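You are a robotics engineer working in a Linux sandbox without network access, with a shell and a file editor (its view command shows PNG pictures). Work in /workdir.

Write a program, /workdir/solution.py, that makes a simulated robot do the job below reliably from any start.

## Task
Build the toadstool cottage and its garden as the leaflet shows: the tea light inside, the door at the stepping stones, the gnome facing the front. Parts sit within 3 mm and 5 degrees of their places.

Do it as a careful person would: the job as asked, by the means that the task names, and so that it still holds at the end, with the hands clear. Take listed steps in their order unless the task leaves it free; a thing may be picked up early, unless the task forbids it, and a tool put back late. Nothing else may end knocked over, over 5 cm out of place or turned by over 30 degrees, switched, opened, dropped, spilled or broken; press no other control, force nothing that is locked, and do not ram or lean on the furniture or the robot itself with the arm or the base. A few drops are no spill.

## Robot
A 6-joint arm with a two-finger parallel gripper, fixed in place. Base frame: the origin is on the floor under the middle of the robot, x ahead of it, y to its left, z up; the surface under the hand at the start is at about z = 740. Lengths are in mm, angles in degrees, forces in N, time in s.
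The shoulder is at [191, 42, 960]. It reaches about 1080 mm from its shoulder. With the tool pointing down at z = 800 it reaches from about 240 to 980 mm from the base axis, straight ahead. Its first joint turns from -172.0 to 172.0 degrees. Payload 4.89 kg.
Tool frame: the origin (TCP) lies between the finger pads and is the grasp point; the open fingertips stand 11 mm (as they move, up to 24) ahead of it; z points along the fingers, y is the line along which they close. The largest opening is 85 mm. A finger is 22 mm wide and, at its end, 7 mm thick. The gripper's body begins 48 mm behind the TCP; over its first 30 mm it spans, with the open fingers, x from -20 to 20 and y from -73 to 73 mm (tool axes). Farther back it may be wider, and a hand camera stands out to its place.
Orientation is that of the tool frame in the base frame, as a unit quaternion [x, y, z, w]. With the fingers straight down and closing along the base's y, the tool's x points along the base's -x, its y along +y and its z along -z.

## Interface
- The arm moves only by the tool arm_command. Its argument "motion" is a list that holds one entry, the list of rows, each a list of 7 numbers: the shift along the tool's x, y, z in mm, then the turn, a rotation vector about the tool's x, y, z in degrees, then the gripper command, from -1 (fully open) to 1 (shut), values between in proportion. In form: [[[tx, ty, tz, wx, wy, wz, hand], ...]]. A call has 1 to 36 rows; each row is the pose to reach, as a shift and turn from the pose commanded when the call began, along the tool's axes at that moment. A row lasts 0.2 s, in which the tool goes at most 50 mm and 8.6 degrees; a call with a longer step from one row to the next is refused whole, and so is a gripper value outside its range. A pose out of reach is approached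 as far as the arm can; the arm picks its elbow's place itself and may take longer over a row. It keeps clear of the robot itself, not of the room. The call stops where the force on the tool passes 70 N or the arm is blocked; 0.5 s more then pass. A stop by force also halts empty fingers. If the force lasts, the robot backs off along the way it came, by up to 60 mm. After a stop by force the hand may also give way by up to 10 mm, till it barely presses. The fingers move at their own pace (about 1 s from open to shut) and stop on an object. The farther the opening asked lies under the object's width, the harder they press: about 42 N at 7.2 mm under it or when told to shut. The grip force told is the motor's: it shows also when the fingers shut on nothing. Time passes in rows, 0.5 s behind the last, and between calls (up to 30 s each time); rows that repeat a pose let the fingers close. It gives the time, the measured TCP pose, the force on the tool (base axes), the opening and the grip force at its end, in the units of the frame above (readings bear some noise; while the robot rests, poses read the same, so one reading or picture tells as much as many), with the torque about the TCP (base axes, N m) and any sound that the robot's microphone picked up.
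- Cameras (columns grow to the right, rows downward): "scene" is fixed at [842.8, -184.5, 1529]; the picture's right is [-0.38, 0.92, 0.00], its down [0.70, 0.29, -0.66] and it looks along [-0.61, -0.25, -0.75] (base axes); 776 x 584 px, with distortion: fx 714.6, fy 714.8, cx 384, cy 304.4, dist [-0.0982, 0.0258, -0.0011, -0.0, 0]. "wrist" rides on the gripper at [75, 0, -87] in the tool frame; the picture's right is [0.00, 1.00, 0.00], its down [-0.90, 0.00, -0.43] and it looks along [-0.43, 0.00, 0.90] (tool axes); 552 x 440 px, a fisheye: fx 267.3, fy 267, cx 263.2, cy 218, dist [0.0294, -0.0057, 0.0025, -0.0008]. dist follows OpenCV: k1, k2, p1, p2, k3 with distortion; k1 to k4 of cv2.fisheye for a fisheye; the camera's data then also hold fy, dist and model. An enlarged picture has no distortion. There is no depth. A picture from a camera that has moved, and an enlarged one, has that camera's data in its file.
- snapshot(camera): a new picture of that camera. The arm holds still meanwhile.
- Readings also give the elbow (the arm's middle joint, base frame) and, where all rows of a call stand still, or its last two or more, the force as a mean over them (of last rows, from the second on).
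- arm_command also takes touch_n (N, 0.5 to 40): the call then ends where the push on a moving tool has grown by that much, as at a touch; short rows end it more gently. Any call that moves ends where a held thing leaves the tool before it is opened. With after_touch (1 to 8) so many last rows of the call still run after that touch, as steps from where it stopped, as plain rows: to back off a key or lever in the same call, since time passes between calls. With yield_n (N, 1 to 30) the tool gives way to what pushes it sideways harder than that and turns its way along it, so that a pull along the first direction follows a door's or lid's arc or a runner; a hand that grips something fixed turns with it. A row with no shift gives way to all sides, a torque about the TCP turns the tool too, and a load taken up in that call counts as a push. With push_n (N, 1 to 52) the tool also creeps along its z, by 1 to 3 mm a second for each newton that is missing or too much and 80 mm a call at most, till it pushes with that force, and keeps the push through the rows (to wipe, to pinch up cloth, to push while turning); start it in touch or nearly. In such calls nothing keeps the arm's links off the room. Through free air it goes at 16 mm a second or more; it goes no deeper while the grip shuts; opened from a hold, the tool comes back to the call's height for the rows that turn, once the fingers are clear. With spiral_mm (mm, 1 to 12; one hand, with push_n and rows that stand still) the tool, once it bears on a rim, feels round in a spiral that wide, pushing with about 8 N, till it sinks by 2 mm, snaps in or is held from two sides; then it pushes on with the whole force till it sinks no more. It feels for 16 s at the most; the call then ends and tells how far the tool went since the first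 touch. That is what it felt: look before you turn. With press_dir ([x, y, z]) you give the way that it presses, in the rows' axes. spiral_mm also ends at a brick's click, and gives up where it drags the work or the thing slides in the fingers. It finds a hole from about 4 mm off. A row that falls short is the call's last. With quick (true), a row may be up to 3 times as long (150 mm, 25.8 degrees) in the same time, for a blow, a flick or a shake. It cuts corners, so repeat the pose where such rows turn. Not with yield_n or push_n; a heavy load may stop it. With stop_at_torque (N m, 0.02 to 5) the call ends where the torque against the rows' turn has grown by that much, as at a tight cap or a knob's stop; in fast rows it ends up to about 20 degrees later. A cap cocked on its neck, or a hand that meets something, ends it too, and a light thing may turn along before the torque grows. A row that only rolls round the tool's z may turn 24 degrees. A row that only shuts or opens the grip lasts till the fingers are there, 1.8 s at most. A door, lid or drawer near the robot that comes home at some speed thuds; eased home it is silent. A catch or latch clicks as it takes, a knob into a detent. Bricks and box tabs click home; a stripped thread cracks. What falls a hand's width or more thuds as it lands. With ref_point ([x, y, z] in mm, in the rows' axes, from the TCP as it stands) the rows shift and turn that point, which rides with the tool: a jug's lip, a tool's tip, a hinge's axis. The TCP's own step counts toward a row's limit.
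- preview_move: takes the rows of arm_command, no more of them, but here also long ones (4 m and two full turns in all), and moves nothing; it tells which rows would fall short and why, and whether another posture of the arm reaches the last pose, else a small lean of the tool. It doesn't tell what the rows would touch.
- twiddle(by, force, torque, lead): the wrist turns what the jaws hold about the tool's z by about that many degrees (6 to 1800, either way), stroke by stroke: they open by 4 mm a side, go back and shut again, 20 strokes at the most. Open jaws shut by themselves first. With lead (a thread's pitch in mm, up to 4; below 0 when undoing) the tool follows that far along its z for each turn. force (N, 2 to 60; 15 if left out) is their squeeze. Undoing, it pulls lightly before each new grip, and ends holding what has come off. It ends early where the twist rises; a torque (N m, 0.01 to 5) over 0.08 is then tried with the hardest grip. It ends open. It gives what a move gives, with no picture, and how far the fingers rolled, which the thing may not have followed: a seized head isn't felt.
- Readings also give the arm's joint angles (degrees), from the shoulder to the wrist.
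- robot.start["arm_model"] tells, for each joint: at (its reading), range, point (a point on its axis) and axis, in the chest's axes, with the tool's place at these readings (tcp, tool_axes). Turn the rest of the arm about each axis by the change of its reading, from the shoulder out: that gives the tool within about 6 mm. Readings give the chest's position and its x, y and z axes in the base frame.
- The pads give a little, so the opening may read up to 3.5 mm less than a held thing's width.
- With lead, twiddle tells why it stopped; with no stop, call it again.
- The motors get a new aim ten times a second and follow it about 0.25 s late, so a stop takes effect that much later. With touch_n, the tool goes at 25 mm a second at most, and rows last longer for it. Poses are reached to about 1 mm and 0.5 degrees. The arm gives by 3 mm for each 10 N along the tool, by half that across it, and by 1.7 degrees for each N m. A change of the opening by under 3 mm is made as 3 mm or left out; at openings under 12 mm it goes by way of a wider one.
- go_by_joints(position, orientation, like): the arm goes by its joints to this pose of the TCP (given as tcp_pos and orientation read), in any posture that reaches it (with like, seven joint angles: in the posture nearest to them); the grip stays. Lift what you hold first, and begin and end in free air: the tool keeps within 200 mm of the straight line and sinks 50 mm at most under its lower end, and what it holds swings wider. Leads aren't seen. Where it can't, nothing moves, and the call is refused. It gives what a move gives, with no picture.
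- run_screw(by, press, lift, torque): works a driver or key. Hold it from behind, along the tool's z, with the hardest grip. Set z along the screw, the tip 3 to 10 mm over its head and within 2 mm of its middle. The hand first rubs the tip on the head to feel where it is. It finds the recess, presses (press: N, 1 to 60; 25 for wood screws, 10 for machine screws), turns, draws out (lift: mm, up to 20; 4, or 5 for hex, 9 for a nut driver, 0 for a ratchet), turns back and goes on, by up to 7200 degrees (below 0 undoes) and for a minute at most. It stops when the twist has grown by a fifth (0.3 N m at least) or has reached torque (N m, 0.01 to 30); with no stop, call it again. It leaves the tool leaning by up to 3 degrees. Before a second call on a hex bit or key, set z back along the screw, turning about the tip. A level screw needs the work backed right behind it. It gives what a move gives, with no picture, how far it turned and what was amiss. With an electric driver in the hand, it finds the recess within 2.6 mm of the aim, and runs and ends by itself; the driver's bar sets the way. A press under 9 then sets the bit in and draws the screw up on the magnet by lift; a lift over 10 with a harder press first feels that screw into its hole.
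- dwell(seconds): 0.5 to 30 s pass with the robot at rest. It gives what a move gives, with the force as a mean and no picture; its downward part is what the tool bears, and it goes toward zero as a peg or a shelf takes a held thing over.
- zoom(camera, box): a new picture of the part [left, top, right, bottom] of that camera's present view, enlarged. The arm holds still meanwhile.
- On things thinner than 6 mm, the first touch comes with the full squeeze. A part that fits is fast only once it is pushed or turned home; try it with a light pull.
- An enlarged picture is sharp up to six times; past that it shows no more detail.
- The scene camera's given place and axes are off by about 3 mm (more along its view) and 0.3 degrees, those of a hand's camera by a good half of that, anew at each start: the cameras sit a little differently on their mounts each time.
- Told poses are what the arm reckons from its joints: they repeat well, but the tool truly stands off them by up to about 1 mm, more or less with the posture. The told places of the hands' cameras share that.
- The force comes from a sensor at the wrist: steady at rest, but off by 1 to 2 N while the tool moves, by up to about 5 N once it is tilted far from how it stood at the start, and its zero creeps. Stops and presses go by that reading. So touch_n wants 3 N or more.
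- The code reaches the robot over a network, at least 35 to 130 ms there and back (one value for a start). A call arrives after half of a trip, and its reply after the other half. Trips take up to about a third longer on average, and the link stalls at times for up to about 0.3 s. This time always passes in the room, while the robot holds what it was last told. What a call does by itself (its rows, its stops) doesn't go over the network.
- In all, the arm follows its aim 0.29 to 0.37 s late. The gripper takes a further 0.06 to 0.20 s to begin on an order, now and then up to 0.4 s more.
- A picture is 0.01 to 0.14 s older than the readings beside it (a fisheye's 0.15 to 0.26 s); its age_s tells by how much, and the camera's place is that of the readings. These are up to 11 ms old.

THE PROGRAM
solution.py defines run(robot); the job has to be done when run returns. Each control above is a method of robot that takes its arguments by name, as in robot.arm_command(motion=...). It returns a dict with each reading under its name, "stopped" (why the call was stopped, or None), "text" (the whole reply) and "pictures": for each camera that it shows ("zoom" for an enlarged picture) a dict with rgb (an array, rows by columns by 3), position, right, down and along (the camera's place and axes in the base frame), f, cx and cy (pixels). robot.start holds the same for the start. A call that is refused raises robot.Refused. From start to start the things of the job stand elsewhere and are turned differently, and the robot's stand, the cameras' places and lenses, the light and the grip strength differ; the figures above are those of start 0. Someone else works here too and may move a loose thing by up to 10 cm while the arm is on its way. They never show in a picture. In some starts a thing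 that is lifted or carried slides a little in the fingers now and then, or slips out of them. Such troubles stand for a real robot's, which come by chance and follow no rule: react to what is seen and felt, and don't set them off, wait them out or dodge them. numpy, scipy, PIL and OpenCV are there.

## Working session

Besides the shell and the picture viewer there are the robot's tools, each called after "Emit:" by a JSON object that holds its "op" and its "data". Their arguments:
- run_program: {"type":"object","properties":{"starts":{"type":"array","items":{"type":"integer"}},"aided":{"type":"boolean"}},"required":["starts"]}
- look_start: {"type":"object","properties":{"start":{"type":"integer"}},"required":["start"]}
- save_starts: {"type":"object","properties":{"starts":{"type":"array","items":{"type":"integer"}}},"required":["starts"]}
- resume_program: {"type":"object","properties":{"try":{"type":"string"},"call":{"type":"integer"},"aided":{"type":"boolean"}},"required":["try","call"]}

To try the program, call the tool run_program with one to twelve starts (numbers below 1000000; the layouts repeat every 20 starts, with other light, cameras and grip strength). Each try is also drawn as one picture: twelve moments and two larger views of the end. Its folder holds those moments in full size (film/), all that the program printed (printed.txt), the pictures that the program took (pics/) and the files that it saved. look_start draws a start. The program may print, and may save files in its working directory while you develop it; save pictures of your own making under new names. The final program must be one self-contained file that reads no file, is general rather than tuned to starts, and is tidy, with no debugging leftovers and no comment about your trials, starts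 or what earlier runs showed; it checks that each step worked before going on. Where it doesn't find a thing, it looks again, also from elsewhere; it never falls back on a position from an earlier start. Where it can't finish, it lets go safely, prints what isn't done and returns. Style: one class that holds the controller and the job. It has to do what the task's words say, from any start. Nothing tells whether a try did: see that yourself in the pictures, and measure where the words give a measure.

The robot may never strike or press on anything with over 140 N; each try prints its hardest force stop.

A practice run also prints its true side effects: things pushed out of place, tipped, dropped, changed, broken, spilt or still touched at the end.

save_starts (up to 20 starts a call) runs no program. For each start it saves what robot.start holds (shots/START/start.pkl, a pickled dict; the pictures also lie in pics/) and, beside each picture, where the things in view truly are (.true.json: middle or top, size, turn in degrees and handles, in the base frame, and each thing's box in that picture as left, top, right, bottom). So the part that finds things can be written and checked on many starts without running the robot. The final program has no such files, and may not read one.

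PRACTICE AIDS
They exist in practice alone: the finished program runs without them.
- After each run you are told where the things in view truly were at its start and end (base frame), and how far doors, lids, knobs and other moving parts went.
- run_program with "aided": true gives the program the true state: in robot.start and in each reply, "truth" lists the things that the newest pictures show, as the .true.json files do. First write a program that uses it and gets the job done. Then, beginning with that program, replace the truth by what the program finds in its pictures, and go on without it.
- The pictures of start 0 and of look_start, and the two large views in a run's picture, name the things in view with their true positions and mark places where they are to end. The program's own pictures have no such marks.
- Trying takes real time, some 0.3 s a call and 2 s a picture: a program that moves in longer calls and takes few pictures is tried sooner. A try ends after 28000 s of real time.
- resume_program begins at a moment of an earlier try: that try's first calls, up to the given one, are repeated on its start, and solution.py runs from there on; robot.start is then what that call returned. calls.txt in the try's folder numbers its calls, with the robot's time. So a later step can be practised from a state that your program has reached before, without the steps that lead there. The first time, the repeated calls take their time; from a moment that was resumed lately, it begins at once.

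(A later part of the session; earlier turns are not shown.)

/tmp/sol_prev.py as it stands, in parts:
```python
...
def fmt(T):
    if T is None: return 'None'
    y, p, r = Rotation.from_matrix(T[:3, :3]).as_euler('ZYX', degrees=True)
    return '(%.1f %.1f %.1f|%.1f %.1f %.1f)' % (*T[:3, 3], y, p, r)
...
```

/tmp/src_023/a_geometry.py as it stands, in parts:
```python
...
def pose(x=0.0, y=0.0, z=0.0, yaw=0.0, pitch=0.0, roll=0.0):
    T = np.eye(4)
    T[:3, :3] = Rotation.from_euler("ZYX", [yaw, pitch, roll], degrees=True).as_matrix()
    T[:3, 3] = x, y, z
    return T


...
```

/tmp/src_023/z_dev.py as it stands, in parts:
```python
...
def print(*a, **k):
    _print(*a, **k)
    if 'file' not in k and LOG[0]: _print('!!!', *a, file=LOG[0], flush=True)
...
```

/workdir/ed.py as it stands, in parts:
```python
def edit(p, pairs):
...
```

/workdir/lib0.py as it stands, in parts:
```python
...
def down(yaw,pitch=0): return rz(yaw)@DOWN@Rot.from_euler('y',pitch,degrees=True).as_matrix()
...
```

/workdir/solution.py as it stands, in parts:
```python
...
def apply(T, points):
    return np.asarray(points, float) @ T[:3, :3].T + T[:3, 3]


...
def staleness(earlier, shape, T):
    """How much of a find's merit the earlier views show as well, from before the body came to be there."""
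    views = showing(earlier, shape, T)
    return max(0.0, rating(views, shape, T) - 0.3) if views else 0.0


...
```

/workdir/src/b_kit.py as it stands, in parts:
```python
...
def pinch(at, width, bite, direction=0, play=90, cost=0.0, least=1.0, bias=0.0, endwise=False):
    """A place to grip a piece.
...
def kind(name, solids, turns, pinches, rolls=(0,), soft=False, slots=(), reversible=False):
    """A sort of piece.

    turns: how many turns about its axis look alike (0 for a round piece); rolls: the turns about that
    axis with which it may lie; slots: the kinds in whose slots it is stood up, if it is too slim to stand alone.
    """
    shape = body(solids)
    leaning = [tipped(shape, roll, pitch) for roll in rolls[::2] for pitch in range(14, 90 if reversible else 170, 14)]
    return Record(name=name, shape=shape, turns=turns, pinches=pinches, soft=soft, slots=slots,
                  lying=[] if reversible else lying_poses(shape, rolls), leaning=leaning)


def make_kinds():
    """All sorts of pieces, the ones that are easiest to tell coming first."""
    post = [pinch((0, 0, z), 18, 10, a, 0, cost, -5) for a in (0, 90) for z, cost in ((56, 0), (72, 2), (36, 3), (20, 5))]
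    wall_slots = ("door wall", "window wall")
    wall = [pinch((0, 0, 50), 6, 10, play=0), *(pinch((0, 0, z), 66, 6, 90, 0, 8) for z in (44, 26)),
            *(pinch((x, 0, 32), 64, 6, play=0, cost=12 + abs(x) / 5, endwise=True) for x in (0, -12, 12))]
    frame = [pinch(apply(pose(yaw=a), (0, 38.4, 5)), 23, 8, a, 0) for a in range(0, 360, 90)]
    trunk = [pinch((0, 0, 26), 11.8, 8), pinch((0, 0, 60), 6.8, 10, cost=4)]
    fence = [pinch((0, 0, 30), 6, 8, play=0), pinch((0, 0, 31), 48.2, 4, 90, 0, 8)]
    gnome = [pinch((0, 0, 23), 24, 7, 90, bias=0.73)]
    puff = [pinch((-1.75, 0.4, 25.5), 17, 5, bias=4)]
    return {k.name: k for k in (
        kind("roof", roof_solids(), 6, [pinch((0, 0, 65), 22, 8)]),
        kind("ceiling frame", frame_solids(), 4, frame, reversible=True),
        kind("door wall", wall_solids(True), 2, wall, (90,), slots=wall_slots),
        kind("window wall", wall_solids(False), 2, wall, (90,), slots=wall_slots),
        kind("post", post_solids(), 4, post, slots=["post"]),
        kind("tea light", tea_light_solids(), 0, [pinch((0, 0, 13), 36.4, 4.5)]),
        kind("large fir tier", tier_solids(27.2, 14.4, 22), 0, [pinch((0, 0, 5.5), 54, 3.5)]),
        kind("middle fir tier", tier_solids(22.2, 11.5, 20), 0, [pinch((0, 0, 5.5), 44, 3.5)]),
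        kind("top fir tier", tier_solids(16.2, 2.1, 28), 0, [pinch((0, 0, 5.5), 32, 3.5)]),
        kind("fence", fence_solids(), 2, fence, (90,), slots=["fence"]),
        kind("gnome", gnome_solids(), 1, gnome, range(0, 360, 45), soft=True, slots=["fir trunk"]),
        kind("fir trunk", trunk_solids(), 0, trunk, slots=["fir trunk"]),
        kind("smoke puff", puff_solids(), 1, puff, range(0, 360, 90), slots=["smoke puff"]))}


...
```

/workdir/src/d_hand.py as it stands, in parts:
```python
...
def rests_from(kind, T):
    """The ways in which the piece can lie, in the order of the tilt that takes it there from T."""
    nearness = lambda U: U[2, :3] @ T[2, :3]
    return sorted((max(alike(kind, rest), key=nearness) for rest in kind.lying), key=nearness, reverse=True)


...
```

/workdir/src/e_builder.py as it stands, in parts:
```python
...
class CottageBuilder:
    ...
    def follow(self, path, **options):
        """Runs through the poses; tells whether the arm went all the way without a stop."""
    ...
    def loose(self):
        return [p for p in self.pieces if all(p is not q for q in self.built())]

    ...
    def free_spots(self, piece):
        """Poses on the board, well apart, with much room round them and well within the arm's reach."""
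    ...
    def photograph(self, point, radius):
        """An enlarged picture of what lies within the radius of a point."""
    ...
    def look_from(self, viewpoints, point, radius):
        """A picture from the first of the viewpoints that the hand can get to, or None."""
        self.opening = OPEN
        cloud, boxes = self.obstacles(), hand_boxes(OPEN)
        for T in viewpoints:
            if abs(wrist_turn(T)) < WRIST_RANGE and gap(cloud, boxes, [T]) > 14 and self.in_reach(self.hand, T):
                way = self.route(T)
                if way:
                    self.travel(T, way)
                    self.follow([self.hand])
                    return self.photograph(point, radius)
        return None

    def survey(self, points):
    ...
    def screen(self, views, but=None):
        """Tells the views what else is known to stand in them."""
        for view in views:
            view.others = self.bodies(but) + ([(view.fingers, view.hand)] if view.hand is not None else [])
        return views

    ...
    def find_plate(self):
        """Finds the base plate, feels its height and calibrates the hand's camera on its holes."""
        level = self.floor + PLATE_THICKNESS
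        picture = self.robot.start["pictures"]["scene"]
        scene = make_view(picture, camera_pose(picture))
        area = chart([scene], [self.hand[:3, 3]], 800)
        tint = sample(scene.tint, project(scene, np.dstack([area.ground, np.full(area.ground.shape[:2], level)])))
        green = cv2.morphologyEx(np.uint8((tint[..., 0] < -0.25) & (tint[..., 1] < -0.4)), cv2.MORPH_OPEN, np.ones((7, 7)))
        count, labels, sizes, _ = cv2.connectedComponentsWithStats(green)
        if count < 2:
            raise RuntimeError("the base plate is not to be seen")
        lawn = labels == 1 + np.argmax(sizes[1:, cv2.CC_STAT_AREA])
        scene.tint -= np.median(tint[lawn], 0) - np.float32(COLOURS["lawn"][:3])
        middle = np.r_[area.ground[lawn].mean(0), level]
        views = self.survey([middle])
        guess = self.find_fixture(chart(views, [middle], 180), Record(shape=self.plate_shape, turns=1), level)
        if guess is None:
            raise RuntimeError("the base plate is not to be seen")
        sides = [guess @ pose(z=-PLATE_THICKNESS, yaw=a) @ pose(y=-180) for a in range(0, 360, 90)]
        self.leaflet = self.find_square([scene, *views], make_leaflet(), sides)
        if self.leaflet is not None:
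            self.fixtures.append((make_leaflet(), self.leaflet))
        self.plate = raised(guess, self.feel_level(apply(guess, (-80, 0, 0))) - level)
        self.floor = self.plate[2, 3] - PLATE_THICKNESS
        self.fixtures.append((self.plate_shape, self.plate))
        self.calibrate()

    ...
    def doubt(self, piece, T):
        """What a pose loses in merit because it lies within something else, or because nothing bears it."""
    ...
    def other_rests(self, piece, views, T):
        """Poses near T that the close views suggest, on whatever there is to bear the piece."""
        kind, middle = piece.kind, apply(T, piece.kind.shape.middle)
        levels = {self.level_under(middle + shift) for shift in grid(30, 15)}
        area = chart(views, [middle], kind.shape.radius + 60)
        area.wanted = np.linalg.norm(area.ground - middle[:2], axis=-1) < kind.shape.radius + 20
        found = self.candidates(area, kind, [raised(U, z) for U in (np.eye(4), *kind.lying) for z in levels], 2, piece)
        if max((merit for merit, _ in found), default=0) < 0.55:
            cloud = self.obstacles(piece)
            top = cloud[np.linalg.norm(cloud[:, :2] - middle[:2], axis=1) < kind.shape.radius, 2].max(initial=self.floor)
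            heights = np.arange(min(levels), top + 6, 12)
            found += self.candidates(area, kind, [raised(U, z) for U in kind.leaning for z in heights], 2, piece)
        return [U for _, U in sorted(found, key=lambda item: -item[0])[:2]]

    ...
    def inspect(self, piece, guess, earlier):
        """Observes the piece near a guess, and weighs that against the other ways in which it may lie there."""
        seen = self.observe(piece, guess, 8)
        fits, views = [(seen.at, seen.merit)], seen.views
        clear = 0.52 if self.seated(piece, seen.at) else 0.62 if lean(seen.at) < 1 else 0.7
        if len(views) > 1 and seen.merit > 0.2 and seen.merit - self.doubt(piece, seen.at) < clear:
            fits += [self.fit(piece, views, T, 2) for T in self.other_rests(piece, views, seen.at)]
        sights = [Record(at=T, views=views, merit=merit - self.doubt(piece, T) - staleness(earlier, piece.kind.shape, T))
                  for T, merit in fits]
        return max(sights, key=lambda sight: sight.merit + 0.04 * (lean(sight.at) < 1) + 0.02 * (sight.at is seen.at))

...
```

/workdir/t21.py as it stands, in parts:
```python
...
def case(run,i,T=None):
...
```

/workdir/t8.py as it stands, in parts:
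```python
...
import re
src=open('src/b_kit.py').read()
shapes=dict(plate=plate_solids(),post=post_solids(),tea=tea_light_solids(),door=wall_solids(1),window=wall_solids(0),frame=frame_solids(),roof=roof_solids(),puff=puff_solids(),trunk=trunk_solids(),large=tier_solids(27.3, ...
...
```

```bash
cd /workdir; cat src/d_hand.py; cat build.sh
```

```text
# ------------------------------------------------------------------------------------------- the hand
# The hand's frame is the tool's, turned so that z points from the fingertips to the wrist.  The fingers
# close along y and the camera sits on the -x side.

TOOL = np.diag([-1.0, 1.0, -1.0, 1.0])
OPEN = 85.0
TABLE_HEIGHT = 740.0
FIRST_AXIS = (60.0, 0.0)
ARM_OFFSET = 134.0
TOOL_LENGTH = 242.0
WRIST_RANGE = 166.0
STEEPEST = 65.0


def finger_reach(opening):
    """How far the fingertips stand ahead of the TCP."""
    return np.interp(opening, (0, 20, 40, 60, 85), (24.1, 23.9, 22.3, 19.0, 10.8))


def hand_boxes(opening):
    """Boxes round the hand, as ranges along x, y and z; the camera's comes first."""
    tip, half = -finger_reach(opening), opening / 2
    boxes = [((-98, -30), (-22, 22), (80, 118)), ((35, 57), (-17, 17), (82, 122)),
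             ((-35, 35), (-35, 35), (90, 280)), ((-20, 20), (-73, 73), (48, 95))]
    links = [(7, 7, tip, tip + 4), (11, 7, tip + 3, tip + 38), (7.5, 14, tip + 6, tip + 42),
             (14, 25, tip + 40, 48), (14, 46 - half / 3, 33, 48)]
    for side, (x, thickness, low, high) in itertools.product((-1, 1), links):
        boxes.append(((-x, x), sorted((side * half, side * (half + thickness))), (low, high)))
    if half > 14:
        boxes += [((-19, 19), sorted((side * (0.75 * half + 3), side * half)), (28, 48)) for side in (-1, 1)]
    return np.array(boxes, float)


def lowest(boxes, T):
    return (boxes * T[2, :3, None]).min(2).sum(1).min() + T[2, 3]


def gap(cloud, boxes, poses):
    """The least distance between the points and the boxes at any of the poses, from about 0 to 25 mm."""
    least = 25.0
    low, high = boxes[:, :, 0].astype(np.float32), boxes[:, :, 1].astype(np.float32)
    for points, T in itertools.product((cloud[::16], cloud), poses):
        local = apply(inverse(T), points[points[:, 2] > lowest(boxes, T) - least]).astype(np.float32)
        local = local[np.all((local > low.min(0) - least) & (local < high.max(0) + least), axis=1), None]
        outside = np.maximum(np.maximum(low - local, local - high), 0)
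        least = np.sqrt(np.square(outside).sum(-1).min(initial=least ** 2))
        if least < 1:
            break
    return least


def neutral_yaw(position):
    """The first joint's angle with the wrist over that position; a hand at this yaw has its last joint at zero."""
    x, y = np.subtract(position[:2], FIRST_AXIS)
    return np.degrees(np.arctan2(y, x) - np.arcsin(ARM_OFFSET / max(np.hypot(x, y), 1.5 * ARM_OFFSET)))


def wrist_turn(T):
    """How far the last joint is from the middle of its range with the hand at T."""
    yaw = np.radians(neutral_yaw(apply(T, (0, 0, TOOL_LENGTH))))
    return np.degrees(np.arctan2(*(-np.sin(yaw), np.cos(yaw)) @ T[:2, :2]))


def clearance(others, own, floor, hand, grip, lifts):
    """The room that the hand has at a piece and at heights above it; others and own are point clouds."""
    opened = hand_boxes(grip.opening)
    swept = np.vstack([opened, hand_boxes(grip.width)[4:]])
    if lean(hand) > STEEPEST or abs(wrist_turn(hand)) > WRIST_RANGE - 3 or lowest(swept, hand) < floor + 1:
        return 0.0
    poses = [raised(hand, z) for z in lifts]
    room = gap(own, opened, poses)
    if room < 1.5:
        return 0.0
    near = (others[:, 2] > floor + 0.5) & (np.abs(others[:, :2] - hand[:2, 3]).max(1) < 130 + 3 * lean(hand))
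    return min(room + 2, gap(others[near], swept, poses))


def between(A, B, pace, turn=8.0):
    """Poses from A (left out) to B, at most pace mm apart, turning the way that the wrist's range allows."""
    ends = []
    for T in (A, B):
        yaw, pitch, roll = Rotation.from_matrix(T[:3, :3]).as_euler("ZYX", degrees=True)
        rough = neutral_yaw(T[:3, 3]) + wrist_turn(T)
        ends.append(np.r_[T[:3, 3], rough + wrap(yaw - rough), pitch, roll])
    change = ends[1] - ends[0]
    swing = np.linalg.norm(change[3:5]) + abs(change[5])
    count = int(max(1, np.ceil(np.linalg.norm(change[:3]) / pace), np.ceil(swing / turn)))
    return [pose(*(ends[0] + change * k / count)) for k in range(1, count + 1)]


def through(poses, pace, turn=8.0):
    return [T for A, B in zip(poses, poses[1:]) for T in between(A, B, pace, turn)]


def alike(kind, T):
    """The poses in which the piece looks as it does at T."""
    count = kind.turns or 24
    return [T @ pose(yaw=360 * k / count) for k in range(count)]


def deviation(kind, A, B):
    """By how many mm and degrees two poses of a piece differ."""
    shift = np.linalg.norm(apply(A, kind.shape.middle) - apply(B, kind.shape.middle))
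    turn = min(angle_between(T, B) for T in alike(kind, A)) if kind.turns else lean(inverse(A) @ B)
    return shift, turn


def rests_from(kind, T):
    """The ways in which the piece can lie, in the order of the tilt that takes it there from T."""
    nearness = lambda U: U[2, :3] @ T[2, :3]
    return sorted((max(alike(kind, rest), key=nearness) for rest in kind.lying), key=nearness, reverse=True)


def grips(kind, T, floor):
    """The ways to hold a piece that rests at T, the best first.  Each has the hand's pose in the piece's frame."""
    found = []
    for p in kind.pinches:
        lines = range(p.direction - p.play, p.direction + max(p.play, 1), 15)
        if p.play and lean(T) > 10:
            lines = [np.degrees(np.arctan2(T[2, 1], T[2, 0]))]
        for line, side, pitch, room in itertools.product(lines, (0, 180), range(-180, 180, 15), (14, 7, 4)):
            opening = min(OPEN, p.width + room)
            deepest = p.axes @ pose(yaw=line + side, pitch=pitch) @ pose(z=finger_reach(p.width) - p.bite)
            if lean(T @ deepest) > STEEPEST:
                continue
            fingers = np.vstack([hand_boxes(p.width)[4:], hand_boxes(opening)[4:]])
            off_floor = max(0, floor + 1.2 - lowest(fingers, T @ deepest)) / (T @ deepest)[2, 2]
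            askew = p.bias * (wrap(2 * (line - p.direction)) / 60) ** 2
            for less in range(0, 13, 3):
                hand = deepest @ pose(z=off_floor + less)
                if lowest(fingers, T @ hand) < apply(T, p.at)[2] - p.least:
                    found.append(Record(cost=p.cost + abs(pitch) / 15 + less / 2 + (14 / room) ** 2 / 3 + askew,
                                        hand=hand, at=p.at, width=p.width, opening=opening))
    return sorted(found, key=lambda grip: grip.cost)


def search_pattern(step, rings):
    """Sideways offsets, from the middle outward."""
    offsets = [np.zeros(3)]
    for ring in range(1, rings + 1):
        angles = (np.arange(6 * ring) * (1 + 6 * (ring // 2)) % (6 * ring)) * 2 * np.pi / (6 * ring)
        offsets += list(ring * step * np.c_[np.cos(angles), np.sin(angles), 0 * angles])
    return np.array(offsets)
#!/bin/sh
cd /workdir
if [ "$1" = final ]; then cat src/[a-y]_*.py > solution.py; else cat src/*.py > solution.py; fi
python -c "import ast;ast.parse(open('/workdir/solution.py').read())" && wc -l solution.py
```

```bash
cd /workdir; python - <<'EOF'
from ed import edit
edit('b_kit.py',[
("    post = [pinch((0, 0, z), 18, 10, a, 0, cost, -5) for a in (0, 90) for z, cost in ((56, 0), (72, 2), (36, 3), (20, 5))]\n",
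"    post = [pinch((0, 0, z), 18, 10, a, 0, cost, -5)\n            for a in (0, 90) for z, cost in ((56, 0), (72, 2), (36, 3), (20, 5))]\n")])
edit('e_builder.py',[
("        green = cv2.morphologyEx(np.uint8((tint[..., 0] < -0.25) & (tint[..., 1] < -0.4)), cv2.MORPH_OPEN, np.ones((7, 7)))\n",
"        green = np.uint8((tint[..., 0] < -0.25) & (tint[..., 1] < -0.4))\n        green = cv2.morphologyEx(green, cv2.MORPH_OPEN, np.ones((7, 7)))\n"),
("""            top = cloud[np.linalg.norm(cloud[:, :2] - middle[:2], axis=1) < kind.shape.radius, 2].max(initial=self.floor)
            heights = np.arange(min(levels), top + 6, 12)
""","""            near = np.linalg.norm(cloud[:, :2] - middle[:2], axis=1) < kind.shape.radius
            heights = np.arange(min(levels), cloud[near, 2].max(initial=self.floor) + 6, 12)
"""),
("""        sights = [Record(at=T, views=views, merit=merit - self.doubt(piece, T) - staleness(earlier, piece.kind.shape, T))
                  for T, merit in fits]
""","""        sights = [Record(at=T, merit=merit - self.doubt(piece, T) - staleness(earlier, piece.kind.shape, T),
                         views=views) for T, merit in fits]
"""),
("""        self.follow([self.hand])
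        return self.screen([self.photograph(apply(self.hand @ self.held.first, shape.middle), min(shape.radius + 6, 60))])[0]
""","""        self.follow([self.hand])
        view = self.photograph(apply(self.hand @ self.held.first, shape.middle), min(shape.radius + 6, 60))
        return self.screen([view])[0]
"""),
])
edit('b_kit.py',[
('''    axis with which it may lie; slots: the kinds in whose slots it is stood up, if it is too slim to stand alone.
''','''    axis with which it may lie; soft: it gives in a grip; slots: the kinds in whose slots it is stood up, if it
    is too slim to stand alone; reversible: it is the same upside down.
''')])
EOF
./build.sh final; awk 'length>120{print FILENAME":"NR": "$0}' solution.py; ./build.sh; rm -rf /tmp/src_025; cp -r src /tmp/src_025
```

```text
1945 solution.py
2057 solution.py
```

Emit:
{"op": "run_program", "data": {"starts": [1002,1011,1012,1019,1003,1006,1009]}}

```text
start 1002: the program ran to its end; ended at 1376 s after 1221 calls; force stops 0; side effects: none; picture: runs/025_start1002/film.png
truly, at the start (base frame, mm): grooved corner post middle [539.0, -574.0, 794.0], turned -180.0 degrees; grooved corner post middle [489.0, -574.0, 794.0], turned -180.0 degrees; grooved corner post middle [439.0, -574.0, 794.0], turned -180.0 degrees; grooved corner post middle [389.0, -575.0, 794.0], turned -180.0 degrees; battery tea light middle [314.0, -567.0, 764.0], turned -180.0 degrees; cream window wall middle [495.0, -700.0, 782.0], turned -180.0 degrees; cream window wall middle [495.0, -738.0, 782.0], turned -180.0 degrees; cream window wall middle [495.0, -776.0, 782.0], turned -180.0 degrees; brown door wall middle [495.0, -662.0, 782.0], turned -180.0 degrees; square ceiling frame middle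 [44.0, -541.0, 761.0], turned -180.0 degrees; red toadstool roof middle [52.0, -716.0, 784.0], turned -180.0 degrees; grey smoke puff middle [560.0, -613.0, 767.0], turned -35.0 degrees; fir trunk middle [539.0, -496.0, 791.0], turned -180.0 degrees; large fir tier middle [239.0, -563.0, 758.0], turned -180.0 degrees; middle fir tier middle [167.0, -477.0, 757.0], turned 114.0 degrees; top fir tier middle [451.0, -448.0, 761.0], turned 74.0 degrees
truly, at the end (base frame, mm): grooved corner post middle [284.0, -676.0, 797.0], turned -180.0 degrees; grooved corner post middle [360.0, -676.0, 797.0], turned -180.0 degrees; grooved corner post middle [360.0, -752.0, 797.0], turned -180.0 degrees; cream window wall middle [360.0, -714.0, 798.0], turned 90.0 degrees; cream window wall middle [285.0, -714.0, 798.0], turned 90.0 degrees; brown door wall middle [322.0, -676.0, 798.0], turned -180.0 degrees; square ceiling frame middle [323.0, -715.0, 837.0], turned -180.0 degrees; red toadstool roof middle [323.0, -715.0, 871.0], turned -180.0 degrees; grey smoke puff middle [323.0, -715.0, 916.0], turned -176.0 degrees; large fir tier middle [198.0, -739.0, 795.0], turned 135.0 degrees; middle fir tier middle [198.0, -738.0, 816.0], turned 99.0 degrees; top fir tier middle [198.0, -738.0, 840.0], turned 60.0 degrees; white picket fence middle [206.0, -642.0, 774.0], turned -180.0 degrees; white picket fence middle [169.0, -677.0, 774.0], turned 90.0 degrees; blue felt gnome middle [246.0, -665.0, 785.0], turned 177.0 degrees; green garden base middle [270.0, -702.0, 756.0], turned -180.0 degrees
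The cottage and its garden are built.

start 1011: the program ran to its end; ended at 1296 s after 1148 calls; force stops 0; side effects: none; picture: runs/025_start1011/film.png
truly, at the start (base frame, mm): grooved corner post middle [539.0, -574.0, 794.0], turned -180.0 degrees; grooved corner post middle [489.0, -574.0, 794.0], turned -180.0 degrees; grooved corner post middle [439.0, -574.0, 794.0], turned -180.0 degrees; grooved corner post middle [389.0, -575.0, 794.0], turned -180.0 degrees; battery tea light middle [314.0, -567.0, 764.0], turned -180.0 degrees; cream window wall middle [495.0, -700.0, 782.0], turned -180.0 degrees; cream window wall middle [495.0, -738.0, 782.0], turned -180.0 degrees; cream window wall middle [495.0, -776.0, 782.0], turned -180.0 degrees; brown door wall middle [495.0, -662.0, 782.0], turned -180.0 degrees; square ceiling frame middle [44.0, -541.0, 761.0], turned -180.0 degrees; red toadstool roof middle [52.0, -716.0, 784.0], turned -180.0 degrees; grey smoke puff middle [565.0, -607.0, 767.0], turned -79.0 degrees; fir trunk middle [539.0, -496.0, 791.0], turned -180.0 degrees; large fir tier middle [239.0, -563.0, 758.0], turned -180.0 degrees; middle fir tier middle [147.0, -507.0, 757.0], turned -175.0 degrees; top fir tier middle [234.0, -503.0, 761.0], turned -5.0 degrees
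truly, at the end (base frame, mm): grooved corner post middle [285.0, -679.0, 797.0], turned 179.0 degrees; grooved corner post middle [361.0, -681.0, 797.0], turned 179.0 degrees; grooved corner post middle [284.0, -756.0, 797.0], turned 179.0 degrees; grooved corner post middle [360.0, -756.0, 797.0], turned -180.0 degrees; battery tea light middle [322.0, -717.0, 776.0], turned 179.0 degrees; cream window wall middle [322.0, -756.0, 798.0], turned 180.0 degrees; cream window wall middle [407.0, -758.0, 761.0], turned 89.0 degrees; cream window wall middle [495.0, -776.0, 782.0], turned -180.0 degrees; brown door wall middle [495.0, -662.0, 782.0], turned -180.0 degrees; square ceiling frame middle [44.0, -541.0, 761.0], turned -180.0 degrees; red toadstool roof middle [52.0, -716.0, 784.0], turned -180.0 degrees; grey smoke puff middle [565.0, -607.0, 767.0], turned -79.0 degrees; fir trunk middle [539.0, -496.0, 791.0], turned -180.0 degrees; large fir tier middle [239.0, -563.0, 758.0], turned -180.0 degrees; middle fir tier middle [147.0, -507.0, 757.0], turned -175.0 degrees; top fir tier middle [234.0, -503.0, 761.0], turned -5.0 degrees
Trying again: the post slipped in the fingers.
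Trying again: the window wall slipped in the fingers.
Stopped: the window wall could not be put in place
Not done: window wall, window wall, door wall, ceiling frame, roof, smoke puff, fir trunk, large fir tier, middle fir tier, top fir tier, fence, fence, gnome

start 1012: the program ran to its end; ended at 1441 s after 1287 calls; force stops 0; side effects: none; picture: runs/025_start1012/film.png
truly, at the start (base frame, mm): grooved corner post middle [589.0, -524.0, 794.0], turned -180.0 degrees; grooved corner post middle [539.0, -524.0, 794.0], turned -180.0 degrees; grooved corner post middle [489.0, -524.0, 794.0], turned -180.0 degrees; grooved corner post middle [439.0, -525.0, 794.0], turned -180.0 degrees; battery tea light middle [383.0, -498.0, 764.0], turned -83.0 degrees; cream window wall middle [545.0, -650.0, 782.0], turned -180.0 degrees; cream window wall middle [545.0, -688.0, 782.0], turned -180.0 degrees; cream window wall middle [545.0, -726.0, 782.0], turned -180.0 degrees; brown door wall middle [545.0, -612.0, 782.0], turned -180.0 degrees; square ceiling frame middle [94.0, -491.0, 761.0], turned -180.0 degrees; red toadstool roof middle [102.0, -666.0, 784.0], turned -180.0 degrees; grey smoke puff middle [632.0, -416.0, 760.0], turned -38.0 degrees; fir trunk middle [589.0, -446.0, 791.0], turned -180.0 degrees; large fir tier middle [289.0, -513.0, 758.0], turned -180.0 degrees; middle fir tier middle [257.0, -422.0, 757.0], turned 12.0 degrees; top fir tier middle [468.0, -624.0, 761.0], turned 89.0 degrees
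truly, at the end (base frame, mm): grooved corner post middle [333.0, -626.0, 797.0], turned -179.0 degrees; grooved corner post middle [410.0, -626.0, 797.0], turned 180.0 degrees; grooved corner post middle [410.0, -702.0, 797.0], turned -180.0 degrees; cream window wall middle [410.0, -665.0, 798.0], turned 90.0 degrees; cream window wall middle [333.0, -665.0, 798.0], turned 90.0 degrees; brown door wall middle [373.0, -626.0, 798.0], turned -180.0 degrees; square ceiling frame middle [372.0, -664.0, 837.0], turned -180.0 degrees; red toadstool roof middle [372.0, -665.0, 871.0], turned -180.0 degrees; grey smoke puff middle [372.0, -664.0, 916.0], turned -178.0 degrees; large fir tier middle [247.0, -689.0, 795.0], turned 135.0 degrees; middle fir tier middle [247.0, -689.0, 816.0], turned -52.0 degrees; top fir tier middle [247.0, -689.0, 840.0], turned 60.0 degrees; white picket fence middle [256.0, -592.0, 774.0], turned 180.0 degrees; white picket fence middle [219.0, -627.0, 774.0], turned 90.0 degrees; blue felt gnome middle [296.0, -614.0, 785.0], turned 178.0 degrees; green garden base middle [320.0, -652.0, 756.0], turned -180.0 degrees
Trying again: the middle fir tier slipped in the fingers.
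The cottage and its garden are built.

start 1019: the program ran to its end; ended at 2021 s after 1889 calls; force stops 0; side effects: none; picture: runs/025_start1019/film.png
truly, at the start (base frame, mm): grooved corner post middle [539.0, -474.0, 794.0], turned -180.0 degrees; grooved corner post middle [489.0, -474.0, 794.0], turned -180.0 degrees; grooved corner post middle [439.0, -474.0, 794.0], turned -180.0 degrees; grooved corner post middle [389.0, -475.0, 794.0], turned -180.0 degrees; battery tea light middle [332.0, -452.0, 764.0], turned 126.0 degrees; cream window wall middle [495.0, -600.0, 782.0], turned -180.0 degrees; cream window wall middle [495.0, -638.0, 782.0], turned -180.0 degrees; cream window wall middle [495.0, -676.0, 782.0], turned -180.0 degrees; brown door wall middle [495.0, -562.0, 782.0], turned -180.0 degrees; square ceiling frame middle [44.0, -441.0, 761.0], turned -180.0 degrees; red toadstool roof middle [52.0, -616.0, 784.0], turned -180.0 degrees; grey smoke puff middle [593.0, -552.0, 748.0], turned 94.0 degrees; fir trunk middle [539.0, -396.0, 791.0], turned -180.0 degrees; large fir tier middle [245.0, -477.0, 758.0], turned 86.0 degrees; middle fir tier middle [158.0, -451.0, 757.0], turned 101.0 degrees; top fir tier middle [297.0, -347.0, 761.0], turned 70.0 degrees
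truly, at the end (base frame, mm): grooved corner post middle [285.0, -578.0, 797.0], turned -179.0 degrees; grooved corner post middle [361.0, -577.0, 797.0], turned -180.0 degrees; grooved corner post middle [285.0, -654.0, 797.0], turned -180.0 degrees; grooved corner post middle [361.0, -653.0, 797.0], turned 180.0 degrees; cream window wall middle [361.0, -615.0, 798.0], turned 90.0 degrees; cream window wall middle [284.0, -615.0, 798.0], turned 90.0 degrees; brown door wall middle [323.0, -577.0, 798.0], turned -180.0 degrees; square ceiling frame middle [323.0, -616.0, 837.0], turned -180.0 degrees; red toadstool roof middle [322.0, -616.0, 871.0], turned 179.0 degrees; grey smoke puff middle [322.0, -616.0, 916.0], turned 178.0 degrees; large fir tier middle [199.0, -639.0, 795.0], turned 41.0 degrees; middle fir tier middle [199.0, -640.0, 816.0], turned 85.0 degrees; top fir tier middle [199.0, -639.0, 840.0], turned 40.0 degrees; white picket fence middle [207.0, -543.0, 774.0], turned -180.0 degrees; white picket fence middle [169.0, -577.0, 774.0], turned 89.0 degrees; blue felt gnome middle [246.0, -565.0, 785.0], turned -179.0 degrees
Trying again: the smoke puff does not go in.
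Trying again: the smoke puff does not go in.
The cottage and its garden are built.

start 1003: the program ran to its end; ended at 1363 s after 1302 calls; force stops 0; side effects: none; picture: runs/025_start1003/film.png
truly, at the start (base frame, mm): grooved corner post middle [489.0, -624.0, 794.0], turned -180.0 degrees; grooved corner post middle [439.0, -624.0, 794.0], turned -180.0 degrees; grooved corner post middle [389.0, -624.0, 794.0], turned -180.0 degrees; grooved corner post middle [339.0, -625.0, 794.0], turned -180.0 degrees; battery tea light middle [264.0, -617.0, 764.0], turned -180.0 degrees; cream window wall middle [445.0, -750.0, 782.0], turned -180.0 degrees; cream window wall middle [445.0, -788.0, 782.0], turned -180.0 degrees; cream window wall middle [445.0, -826.0, 782.0], turned -180.0 degrees; brown door wall middle [445.0, -712.0, 782.0], turned -180.0 degrees; square ceiling frame middle [-6.0, -591.0, 761.0], turned -180.0 degrees; red toadstool roof middle [2.0, -766.0, 784.0], turned -180.0 degrees; grey smoke puff middle [439.0, -590.0, 767.0], turned -173.0 degrees; fir trunk middle [489.0, -546.0, 791.0], turned -180.0 degrees; large fir tier middle [189.0, -613.0, 758.0], turned -180.0 degrees; middle fir tier middle [84.0, -518.0, 757.0], turned 89.0 degrees; top fir tier middle [347.0, -505.0, 761.0], turned 93.0 degrees
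truly, at the end (base frame, mm): grooved corner post middle [233.0, -726.0, 797.0], turned 180.0 degrees; grooved corner post middle [309.0, -726.0, 797.0], turned 179.0 degrees; grooved corner post middle [233.0, -802.0, 797.0], turned -179.0 degrees; grooved corner post middle [309.0, -802.0, 797.0], turned -179.0 degrees; cream window wall middle [309.0, -763.0, 798.0], turned 91.0 degrees; cream window wall middle [233.0, -764.0, 798.0], turned 90.0 degrees; brown door wall middle [271.0, -726.0, 798.0], turned -179.0 degrees; square ceiling frame middle [271.0, -764.0, 837.0], turned -179.0 degrees; red toadstool roof middle [271.0, -764.0, 871.0], turned -180.0 degrees; grey smoke puff middle [272.0, -763.0, 916.0], turned 178.0 degrees; large fir tier middle [148.0, -789.0, 795.0], turned 153.0 degrees; middle fir tier middle [147.0, -789.0, 816.0], turned 77.0 degrees; top fir tier middle [148.0, -788.0, 840.0], turned 77.0 degrees; white picket fence middle [155.0, -692.0, 774.0], turned -179.0 degrees; white picket fence middle [118.0, -727.0, 774.0], turned 91.0 degrees; blue felt gnome middle [195.0, -714.0, 785.0], turned 180.0 degrees
Trying again: the large fir tier slipped in the fingers.
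The cottage and its garden are built.

start 1006: the program ran to its end; ended at 1354 s after 1245 calls; force stops 0; side effects: none; picture: runs/025_start1006/film.png
truly, at the start (base frame, mm): grooved corner post middle [589.0, -474.0, 794.0], turned -180.0 degrees; grooved corner post middle [539.0, -474.0, 794.0], turned -180.0 degrees; grooved corner post middle [489.0, -474.0, 794.0], turned -180.0 degrees; grooved corner post middle [439.0, -475.0, 794.0], turned -180.0 degrees; battery tea light middle [364.0, -467.0, 764.0], turned -180.0 degrees; cream window wall middle [545.0, -600.0, 782.0], turned -180.0 degrees; cream window wall middle [545.0, -638.0, 782.0], turned -180.0 degrees; cream window wall middle [545.0, -676.0, 782.0], turned -180.0 degrees; brown door wall middle [545.0, -562.0, 782.0], turned -180.0 degrees; square ceiling frame middle [94.0, -441.0, 761.0], turned -180.0 degrees; red toadstool roof middle [102.0, -616.0, 784.0], turned -180.0 degrees; grey smoke puff middle [249.0, -413.0, 767.0], turned 87.0 degrees; fir trunk middle [589.0, -396.0, 791.0], turned -180.0 degrees; large fir tier middle [289.0, -463.0, 758.0], turned -180.0 degrees; middle fir tier middle [211.0, -479.0, 757.0], turned 117.0 degrees; top fir tier middle [182.0, -347.0, 761.0], turned -39.0 degrees
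truly, at the end (base frame, mm): grooved corner post middle [334.0, -577.0, 797.0], turned -178.0 degrees; grooved corner post middle [410.0, -577.0, 797.0], turned -179.0 degrees; grooved corner post middle [335.0, -653.0, 797.0], turned -180.0 degrees; grooved corner post middle [411.0, -652.0, 797.0], turned -180.0 degrees; cream window wall middle [410.0, -615.0, 798.0], turned 90.0 degrees; cream window wall middle [335.0, -615.0, 798.0], turned 90.0 degrees; brown door wall middle [372.0, -577.0, 798.0], turned 180.0 degrees; red toadstool roof middle [372.0, -614.0, 871.0], turned 180.0 degrees; grey smoke puff middle [372.0, -614.0, 916.0], turned 179.0 degrees; large fir tier middle [248.0, -640.0, 795.0], turned 135.0 degrees; middle fir tier middle [248.0, -639.0, 816.0], turned 104.0 degrees; top fir tier middle [248.0, -639.0, 840.0], turned -27.0 degrees; white picket fence middle [256.0, -543.0, 774.0], turned -180.0 degrees; white picket fence middle [219.0, -577.0, 774.0], turned 90.0 degrees; blue felt gnome middle [296.0, -565.0, 785.0], turned -179.0 degrees; green garden base middle [320.0, -603.0, 756.0], turned -180.0 degrees
The cottage and its garden are built.

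start 1009: the program ran to its end; ended at 1415 s after 1274 calls; force stops 0; side effects: none; picture: runs/025_start1009/film.png
truly, at the start (base frame, mm): grooved corner post middle [589.0, -524.0, 794.0], turned -180.0 degrees; grooved corner post middle [539.0, -524.0, 794.0], turned -180.0 degrees; grooved corner post middle [489.0, -524.0, 794.0], turned -180.0 degrees; grooved corner post middle [439.0, -525.0, 794.0], turned -180.0 degrees; battery tea light middle [362.0, -493.0, 764.0], turned 157.0 degrees; cream window wall middle [545.0, -650.0, 782.0], turned -180.0 degrees; cream window wall middle [545.0, -688.0, 782.0], turned -180.0 degrees; cream window wall middle [545.0, -726.0, 782.0], turned -180.0 degrees; brown door wall middle [545.0, -612.0, 782.0], turned -180.0 degrees; square ceiling frame middle [94.0, -491.0, 761.0], turned -180.0 degrees; red toadstool roof middle [102.0, -666.0, 784.0], turned -180.0 degrees; grey smoke puff middle [615.0, -610.0, 767.0], turned 100.0 degrees; fir trunk middle [589.0, -446.0, 791.0], turned -180.0 degrees; large fir tier middle [289.0, -513.0, 758.0], turned -180.0 degrees; middle fir tier middle [207.0, -513.0, 757.0], turned -180.0 degrees; top fir tier middle [218.0, -419.0, 761.0], turned -94.0 degrees
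truly, at the end (base frame, mm): grooved corner post middle [334.0, -627.0, 797.0], turned -179.0 degrees; grooved corner post middle [410.0, -627.0, 797.0], turned -179.0 degrees; grooved corner post middle [410.0, -703.0, 797.0], turned 180.0 degrees; cream window wall middle [410.0, -666.0, 798.0], turned 89.0 degrees; cream window wall middle [334.0, -665.0, 798.0], turned 90.0 degrees; brown door wall middle [372.0, -627.0, 798.0], turned 180.0 degrees; square ceiling frame middle [372.0, -666.0, 837.0], turned 180.0 degrees; red toadstool roof middle [373.0, -666.0, 871.0], turned 180.0 degrees; grey smoke puff middle [373.0, -666.0, 916.0], turned -178.0 degrees; large fir tier middle [249.0, -689.0, 795.0], turned 135.0 degrees; middle fir tier middle [248.0, -689.0, 816.0], turned 165.0 degrees; top fir tier middle [248.0, -689.0, 840.0], turned -94.0 degrees; white picket fence middle [256.0, -593.0, 774.0], turned 180.0 degrees; white picket fence middle [219.0, -628.0, 774.0], turned 90.0 degrees; blue felt gnome middle [296.0, -615.0, 785.0], turned 178.0 degrees; green garden base middle [320.0, -653.0, 756.0], turned -180.0 degrees
Trying again: the roof is no longer where it was.
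The cottage and its garden are built.
```

```bash
cd /workdir; n=$(grep -n "window wall slipped" runs/025_start1011/log.txt | cut -d: -f1); tail -n +$((n-6)) runs/025_start1011/log.txt | cut -c1-190 | head -70
```

```text
 500   541   fit window wall [71] (494.1 -738.5 749.9|-0.7 0.0 0.0) 0.81 moved [-0.11 -0.24  0.  ] 
 506   546   fit window wall [71, 72] (494.4 -738.4 749.9|0.4 0.0 0.0) 0.78 moved [0.29 0.07 0.  ] 
 508   546   plan  1.0s cost 1.1 grip (0.0 0.0 64.0|0.0 0.0 0.0) 20 hand (358.7 -715.1 829.9|-90.4 0.0 0.0)
 513   553   fit window wall [71, 72, 73] (494.3 -738.2 749.9|0.2 0.0 0.0) 0.79 moved [-0.04  0.15  0.  ] 
 514   556    fingers 20 20.0
 518   563    fingers 0.0 5.9
!!! Trying again: the window wall slipped in the fingers.
 546   583   cand window wall 2.9s 0.13(338.3 -808.2 745.2|177.9 0.0 0.0) 0.13(430.3 -807.8 747.5|-9.2 0.0 0.0)
 546   583   cand window wall 8.2s 0.74(426.7 -744.6 747.4|-89.3 0.6 62.8)
 552   598   fit window wall [79] (426.8 -745.0 746.9|-89.3 0.3 63.5) 0.74 moved [ 0.17 -0.46 -0.48] 
 558   603   fit window wall [79, 80] (426.9 -744.7 747.8|-89.6 0.8 63.8) 0.74 moved [0.01 0.36 0.9 ] 
 564   609   fit window wall [79, 80, 81] (426.7 -744.6 747.6|-89.3 0.3 63.2) 0.74 moved [-0.15  0.07 -0.26] 
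 564   609   plan  2.7s NONE
 564   609   MAKE WAY window wall (426.7 -744.6 747.6|-89.3 0.3 63.2)
 606   643   stock []
 608   643   plan  2.3s cost 12.8 grip (0.0 9.6 31.5|90.0 60.0 -0.0) 80 hand (402.9 -745.0 770.3|0.7 -3.2 0.3)
 608   643   plan  2.0s NONE
 612   655    stop 3 to z 790.0 at [390.2, -746.7, 795.9] [0.9, 0.0, 0.8] 0.0 
 614   659   DRAG True [ 10.99 -27.51]
 620   663   fit window wall [90] (434.0 -766.7 748.6|-90.4 2.7 65.5) 0.28 moved [-3.69  5.44  1.06] 
 625   668   fit window wall [90, 91] (435.4 -765.4 750.9|-40.9 -63.4 37.3) 0.37 moved [1.41 1.25 2.27] 
 631   674   fit window wall [90, 91, 92] (419.5 -777.4 729.8|-29.4 -39.9 5.4) 0.38 moved [-15.94 -12.02 -21.1 ] 
 631   674   cand window wall 1.9s 0.51(438.0 -755.1 765.0|-89.5 0.5 86.1) 0.38(473.4 -774.7 827.6|-178.1 -4.2 -179.0)
 631   674   cand window wall 29.6s 0.75(434.7 -757.4 747.6|-92.0 0.3 66.7)
 631   674   fit window wall [90, 91, 92] (434.8 -757.4 747.6|-92.0 0.3 66.6) 0.75 moved [ 0.02 -0.01 -0.05] 
 631   674   fit window wall [90, 91, 92] (434.8 -757.4 747.7|-92.0 0.3 66.7) 0.75 moved [ -3.24  -2.28 -17.29] 
 631   674   plan  4.5s NONE
 631   674   MAKE WAY window wall (434.8 -757.4 747.7|-92.0 0.3 66.7)
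 672   728   stock []
 674   728   plan  2.8s cost 13.9 grip (0.0 10.7 28.9|90.0 75.0 -0.0) 80 hand (412.5 -756.7 768.9|-1.9 8.3 0.3)
 674   728   plan  1.5s NONE
 678   739    stop 3 to z 787.6 at [396.8, -756.0, 795.6] [0.4, 0.1, 0.9] 0.0 
 680   743   DRAG True [  6.86 -21.14]
 686   747   fit window wall [101] (434.1 -780.3 747.5|-92.0 -0.8 66.7) 0.29 moved [-7.5  -1.77 -0.18] 
 691   752   fit window wall [101, 102] (434.2 -780.2 747.9|-92.1 -0.6 67.0) 0.28 moved [0.05 0.07 0.45] 
 697   760   fit window wall [101, 102, 103] (433.9 -780.0 748.1|-92.2 -0.1 66.9) 0.29 moved [-0.22  0.15  0.12] 
 697   760   cand window wall 2.8s 0.46(440.5 -754.9 767.5|-89.1 0.9 89.5) 0.29(375.0 -746.0 766.7|-111.2 0.0 0.0)
 697   760   cand window wall 15.7s 0.73(434.8 -757.5 748.0|-91.9 0.2 66.6)
 697   760   fit window wall [101, 102, 103] (434.8 -757.5 748.0|-91.9 0.1 66.6) 0.74 moved [0.   0.03 0.01] 
 697   760   fit window wall [101, 102, 103] (434.8 -757.4 748.0|-91.8 0.2 66.6) 0.74 moved [ -5.61  -2.55 -19.59] 
 697   760   plan  1.6s NONE
 697   760   MAKE WAY window wall (434.8 -757.5 748.0|-91.9 0.1 66.6)
 738   810   stock []
 740   810   plan  3.6s cost 13.9 grip (0.0 10.7 28.9|90.0 75.0 -0.0) 80 hand (412.6 -756.8 769.2|-1.8 8.4 0.1)
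 740   810   plan  1.8s NONE
 744   822    stop 3 to z 788.0 at [397.0, -756.4, 795.6] [0.2, -0.4, 0.6] 0.0 
 746   825   DRAG True [  6.93 -20.16]
 752   829   fit window wall [112] (434.6 -780.5 747.6|-91.8 -0.6 67.1) 0.29 moved [-7.23 -2.9  -0.37] 
 757   834   fit window wall [112, 113] (434.4 -780.6 747.9|-92.1 -1.0 66.9) 0.28 moved [-0.13 -0.08  0.33] 
 763   843   fit window wall [112, 113, 114] (434.3 -780.1 748.1|-91.8 0.1 66.9) 0.29 moved [-0.12  0.48  0.17] 
 763   843   cand window wall 2.8s 0.44(440.7 -756.4 768.0|-89.8 -1.3 90.4) 0.41(377.3 -825.9 763.1|-179.8 0.0 0.0)
 763   843   cand window wall 16.7s 0.74(435.1 -757.9 747.9|-91.8 -0.0 66.7)
 763   843   fit window wall [112, 113, 114] (435.1 -757.9 747.9|-91.8 -0.0 66.6) 0.74 moved [-0.    0.01 -0.01] 
 763   843   fit window wall [112, 113, 114] (435.1 -757.8 747.9|-91.8 -0.0 66.6) 0.74 moved [ -5.61  -1.44 -20.04] 
 763   843   plan  1.4s NONE
 763   843   MAKE WAY window wall (435.1 -757.8 747.9|-91.8 -0.0 66.6)
 804   895   stock []
 806   895   plan  2.4s cost 13.9 grip (0.0 10.7 28.9|90.0 75.0 -0.0) 80 hand (412.8 -757.1 769.2|-1.8 8.4 -0.0)
 806   895   plan  1.2s NONE
 810   906    stop 3 to z 788.0 at [396.9, -758.2, 795.7] [1.0, -0.2, 0.6] 0.0 
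 812   910   DRAG True [  7.07 -20.72]
 818   914   fit window wall [123] (434.8 -781.1 747.6|-92.1 -0.9 67.0) 0.30 moved [-7.34 -2.52 -0.29] 
 823   918   fit window wall [123, 124] (434.5 -781.4 748.1|-92.5 -1.8 66.8) 0.28 moved [-0.25 -0.27  0.46] 
 829   927   fit window wall [123, 124, 125] (434.5 -780.7 748.2|-92.0 -0.4 66.7) 0.29 moved [-0.06  0.62  0.07] 
 829   927   cand window wall 1.7s 0.46(440.9 -757.0 767.3|-90.1 -1.5 89.8) 0.32(374.5 -743.7 828.4|80.1 2.9 179.2)
 829   927   cand window wall 11.3s 0.73(435.3 -758.3 747.9|-91.9 -0.0 66.6)
 829   927   fit window wall [123, 124, 125] (435.3 -758.3 747.9|-91.9 -0.1 66.5) 0.73 moved [-0.   -0.01 -0.01] 
 829   927   fit window wall [123, 124, 125] (435.3 -758.3 747.9|-91.9 -0.1 66.5) 0.73 moved [ -5.59  -1.23 -19.4 ] 
 829   927   plan  1.3s NONE
 829   927   MAKE WAY window wall (435.3 -758.3 747.9|-91.9 -0.1 66.5)
```

View /workdir/runs/025_start1011/film.png

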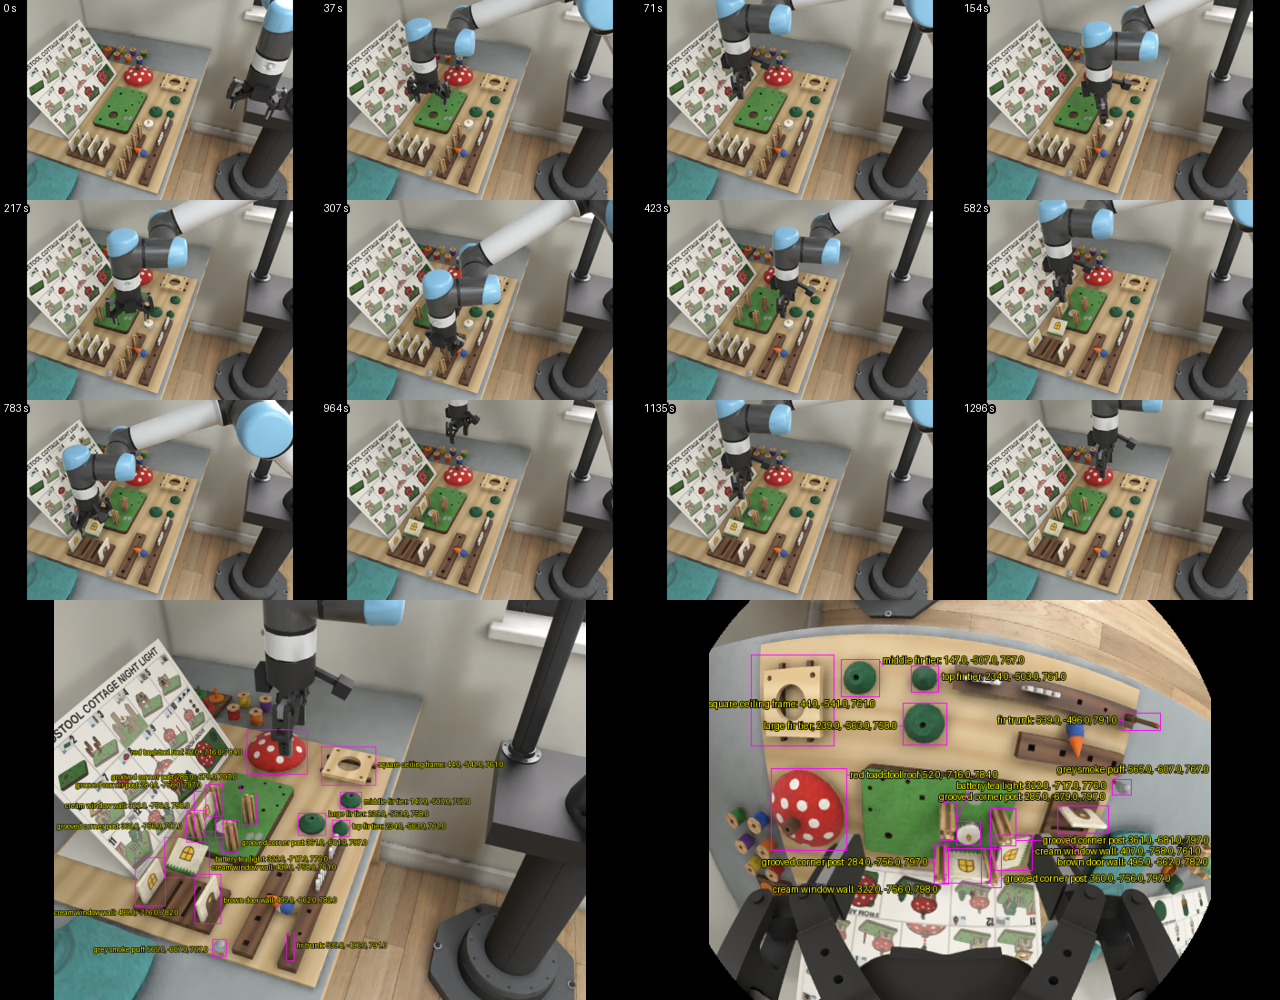

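```bash
cd /workdir; cat > t32.py <<'EOF'
from t21 import *
b,p=case('025_start1011',81,pose(426.7,-744.6,747.6,-89.3,0.3,63.2))
print([fmt(T) for T in b.free_spots(p)], [fmt(T) for T in rests_from(p.kind,p.at)], p.kind.shape.radius)
print([(q.kind.name,fmt(q.at)) for q in b.loose()])
EOF
python t32.py; grep -n "plate\|unseen\|square" runs/025_start1011/log.txt | head; tail -12 runs/025_start1011/log.txt | cut -c1-150
```

```text
025_start1011 window wall (426.7 -744.6 747.6|-89.3 0.3 63.2)
   direct 2s None
   detour 4s None
     drag from (389.5 -745.7 839.0|-15.6 0.0 0.0)
     by [ 15. -35.   0.]
   drag True 0s
   blocker None 4s
[] ['(-32.0 0.0 3.3|90.0 0.0 90.0)', '(-0.0 0.0 64.0|90.0 0.0 -180.0)'] 46.02999022376607
[('window wall', '(426.7 -744.6 747.6|-89.3 0.3 63.2)'), ('window wall', '(494.3 -776.2 749.9|0.2 0.0 0.0)'), ('door wall', '(494.0 -662.2 749.9|0.2 0.0 0.0)'), ('ceiling frame', '(43.6 -540.1 755.9|0.3 0.0 0.0)'), ('roof', '(51.1 -715.2 746.7|0.2 0.0 0.0)'), ('smoke puff', '(130.9 -387.7 740.2|-165.7 0.0 0.0)'), ('fir trunk', '(538.5 -496.7 749.9|0.0 0.0 0.0)'), ('large fir tier', '(238.7 -562.8 747.4|0.0 0.0 0.0)'), ('middle fir tier', '(146.2 -506.7 746.6|0.0 0.0 0.0)'), ('top fir tier', '(233.2 -503.0 746.9|0.0 0.0 0.0)'), ('fence', '(302.5 -496.9 749.9|0.0 0.0 0.0)'), ('fence', '(380.5 -496.8 749.9|0.0 0.0 0.0)'), ('gnome', '(448.8 -520.8 747.8|-175.5 0.6 -51.9)')]
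2:   6     6   square (-53.1 55.4 0.0|0.1 0.0 0.0)
4:  47    43 plate (321.3 -714.8 765.9|0.1 0.0 0.0) mount (1.0 -0.6 4.2|0.3 -0.1 -0.1) [-74.99   0.06  87.99] [ 1.    1.1  -1.25] [-0.   -0.06  4.54]
5:  88    71   square (-52.3 -15.1 0.0|-0.0 0.0 0.0)
22:  88    71 unseen []
59: 297   316   plate moved [-0.47 -0.33] (320.7 -715.0 765.9|-0.0 0.0 0.0)
1084  1232   fit window wall [167] (435.7 -770.1 747.6|-91.6 -0.3 67.1) 0.35 moved [-7.11  6.34 -0.15] 
1089  1238   fit window wall [167, 168] (436.1 -758.6 747.7|-91.6 -0.0 66.9) 0.74 moved [ 0.35 11.51  0.04] 
1096  1248   fit window wall [167, 168, 169] (436.0 -758.6 747.9|-91.6 -0.1 66.9) 0.74 moved [-0.09 -0.06  0.21] 
1096  1248   plan  1.5s NONE
1096  1248   MAKE WAY window wall (436.0 -758.6 747.9|-91.6 -0.1 66.9)
1137  1276   stock []
1139  1276   plan  3.3s cost 13.9 grip (0.0 10.7 28.9|90.0 75.0 -0.0) 80 hand (413.6 -758.0 769.0|-1.6 8.1 -0.1)
1139  1276   plan  1.7s NONE
1143  1289    stop 3 to z 787.8 at [398.2, -758.6, 795.3] [0.8, 0.0, 0.5] 0.0 
1145  1292   DRAG True [  6.65 -17.71]
!!! Stopped: the window wall could not be put in place
!!! Not done: window wall, window wall, door wall, ceiling frame, roof, smoke puff, fir trunk, large fir tier, middle fir tier, top fir tier, fence, f
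```

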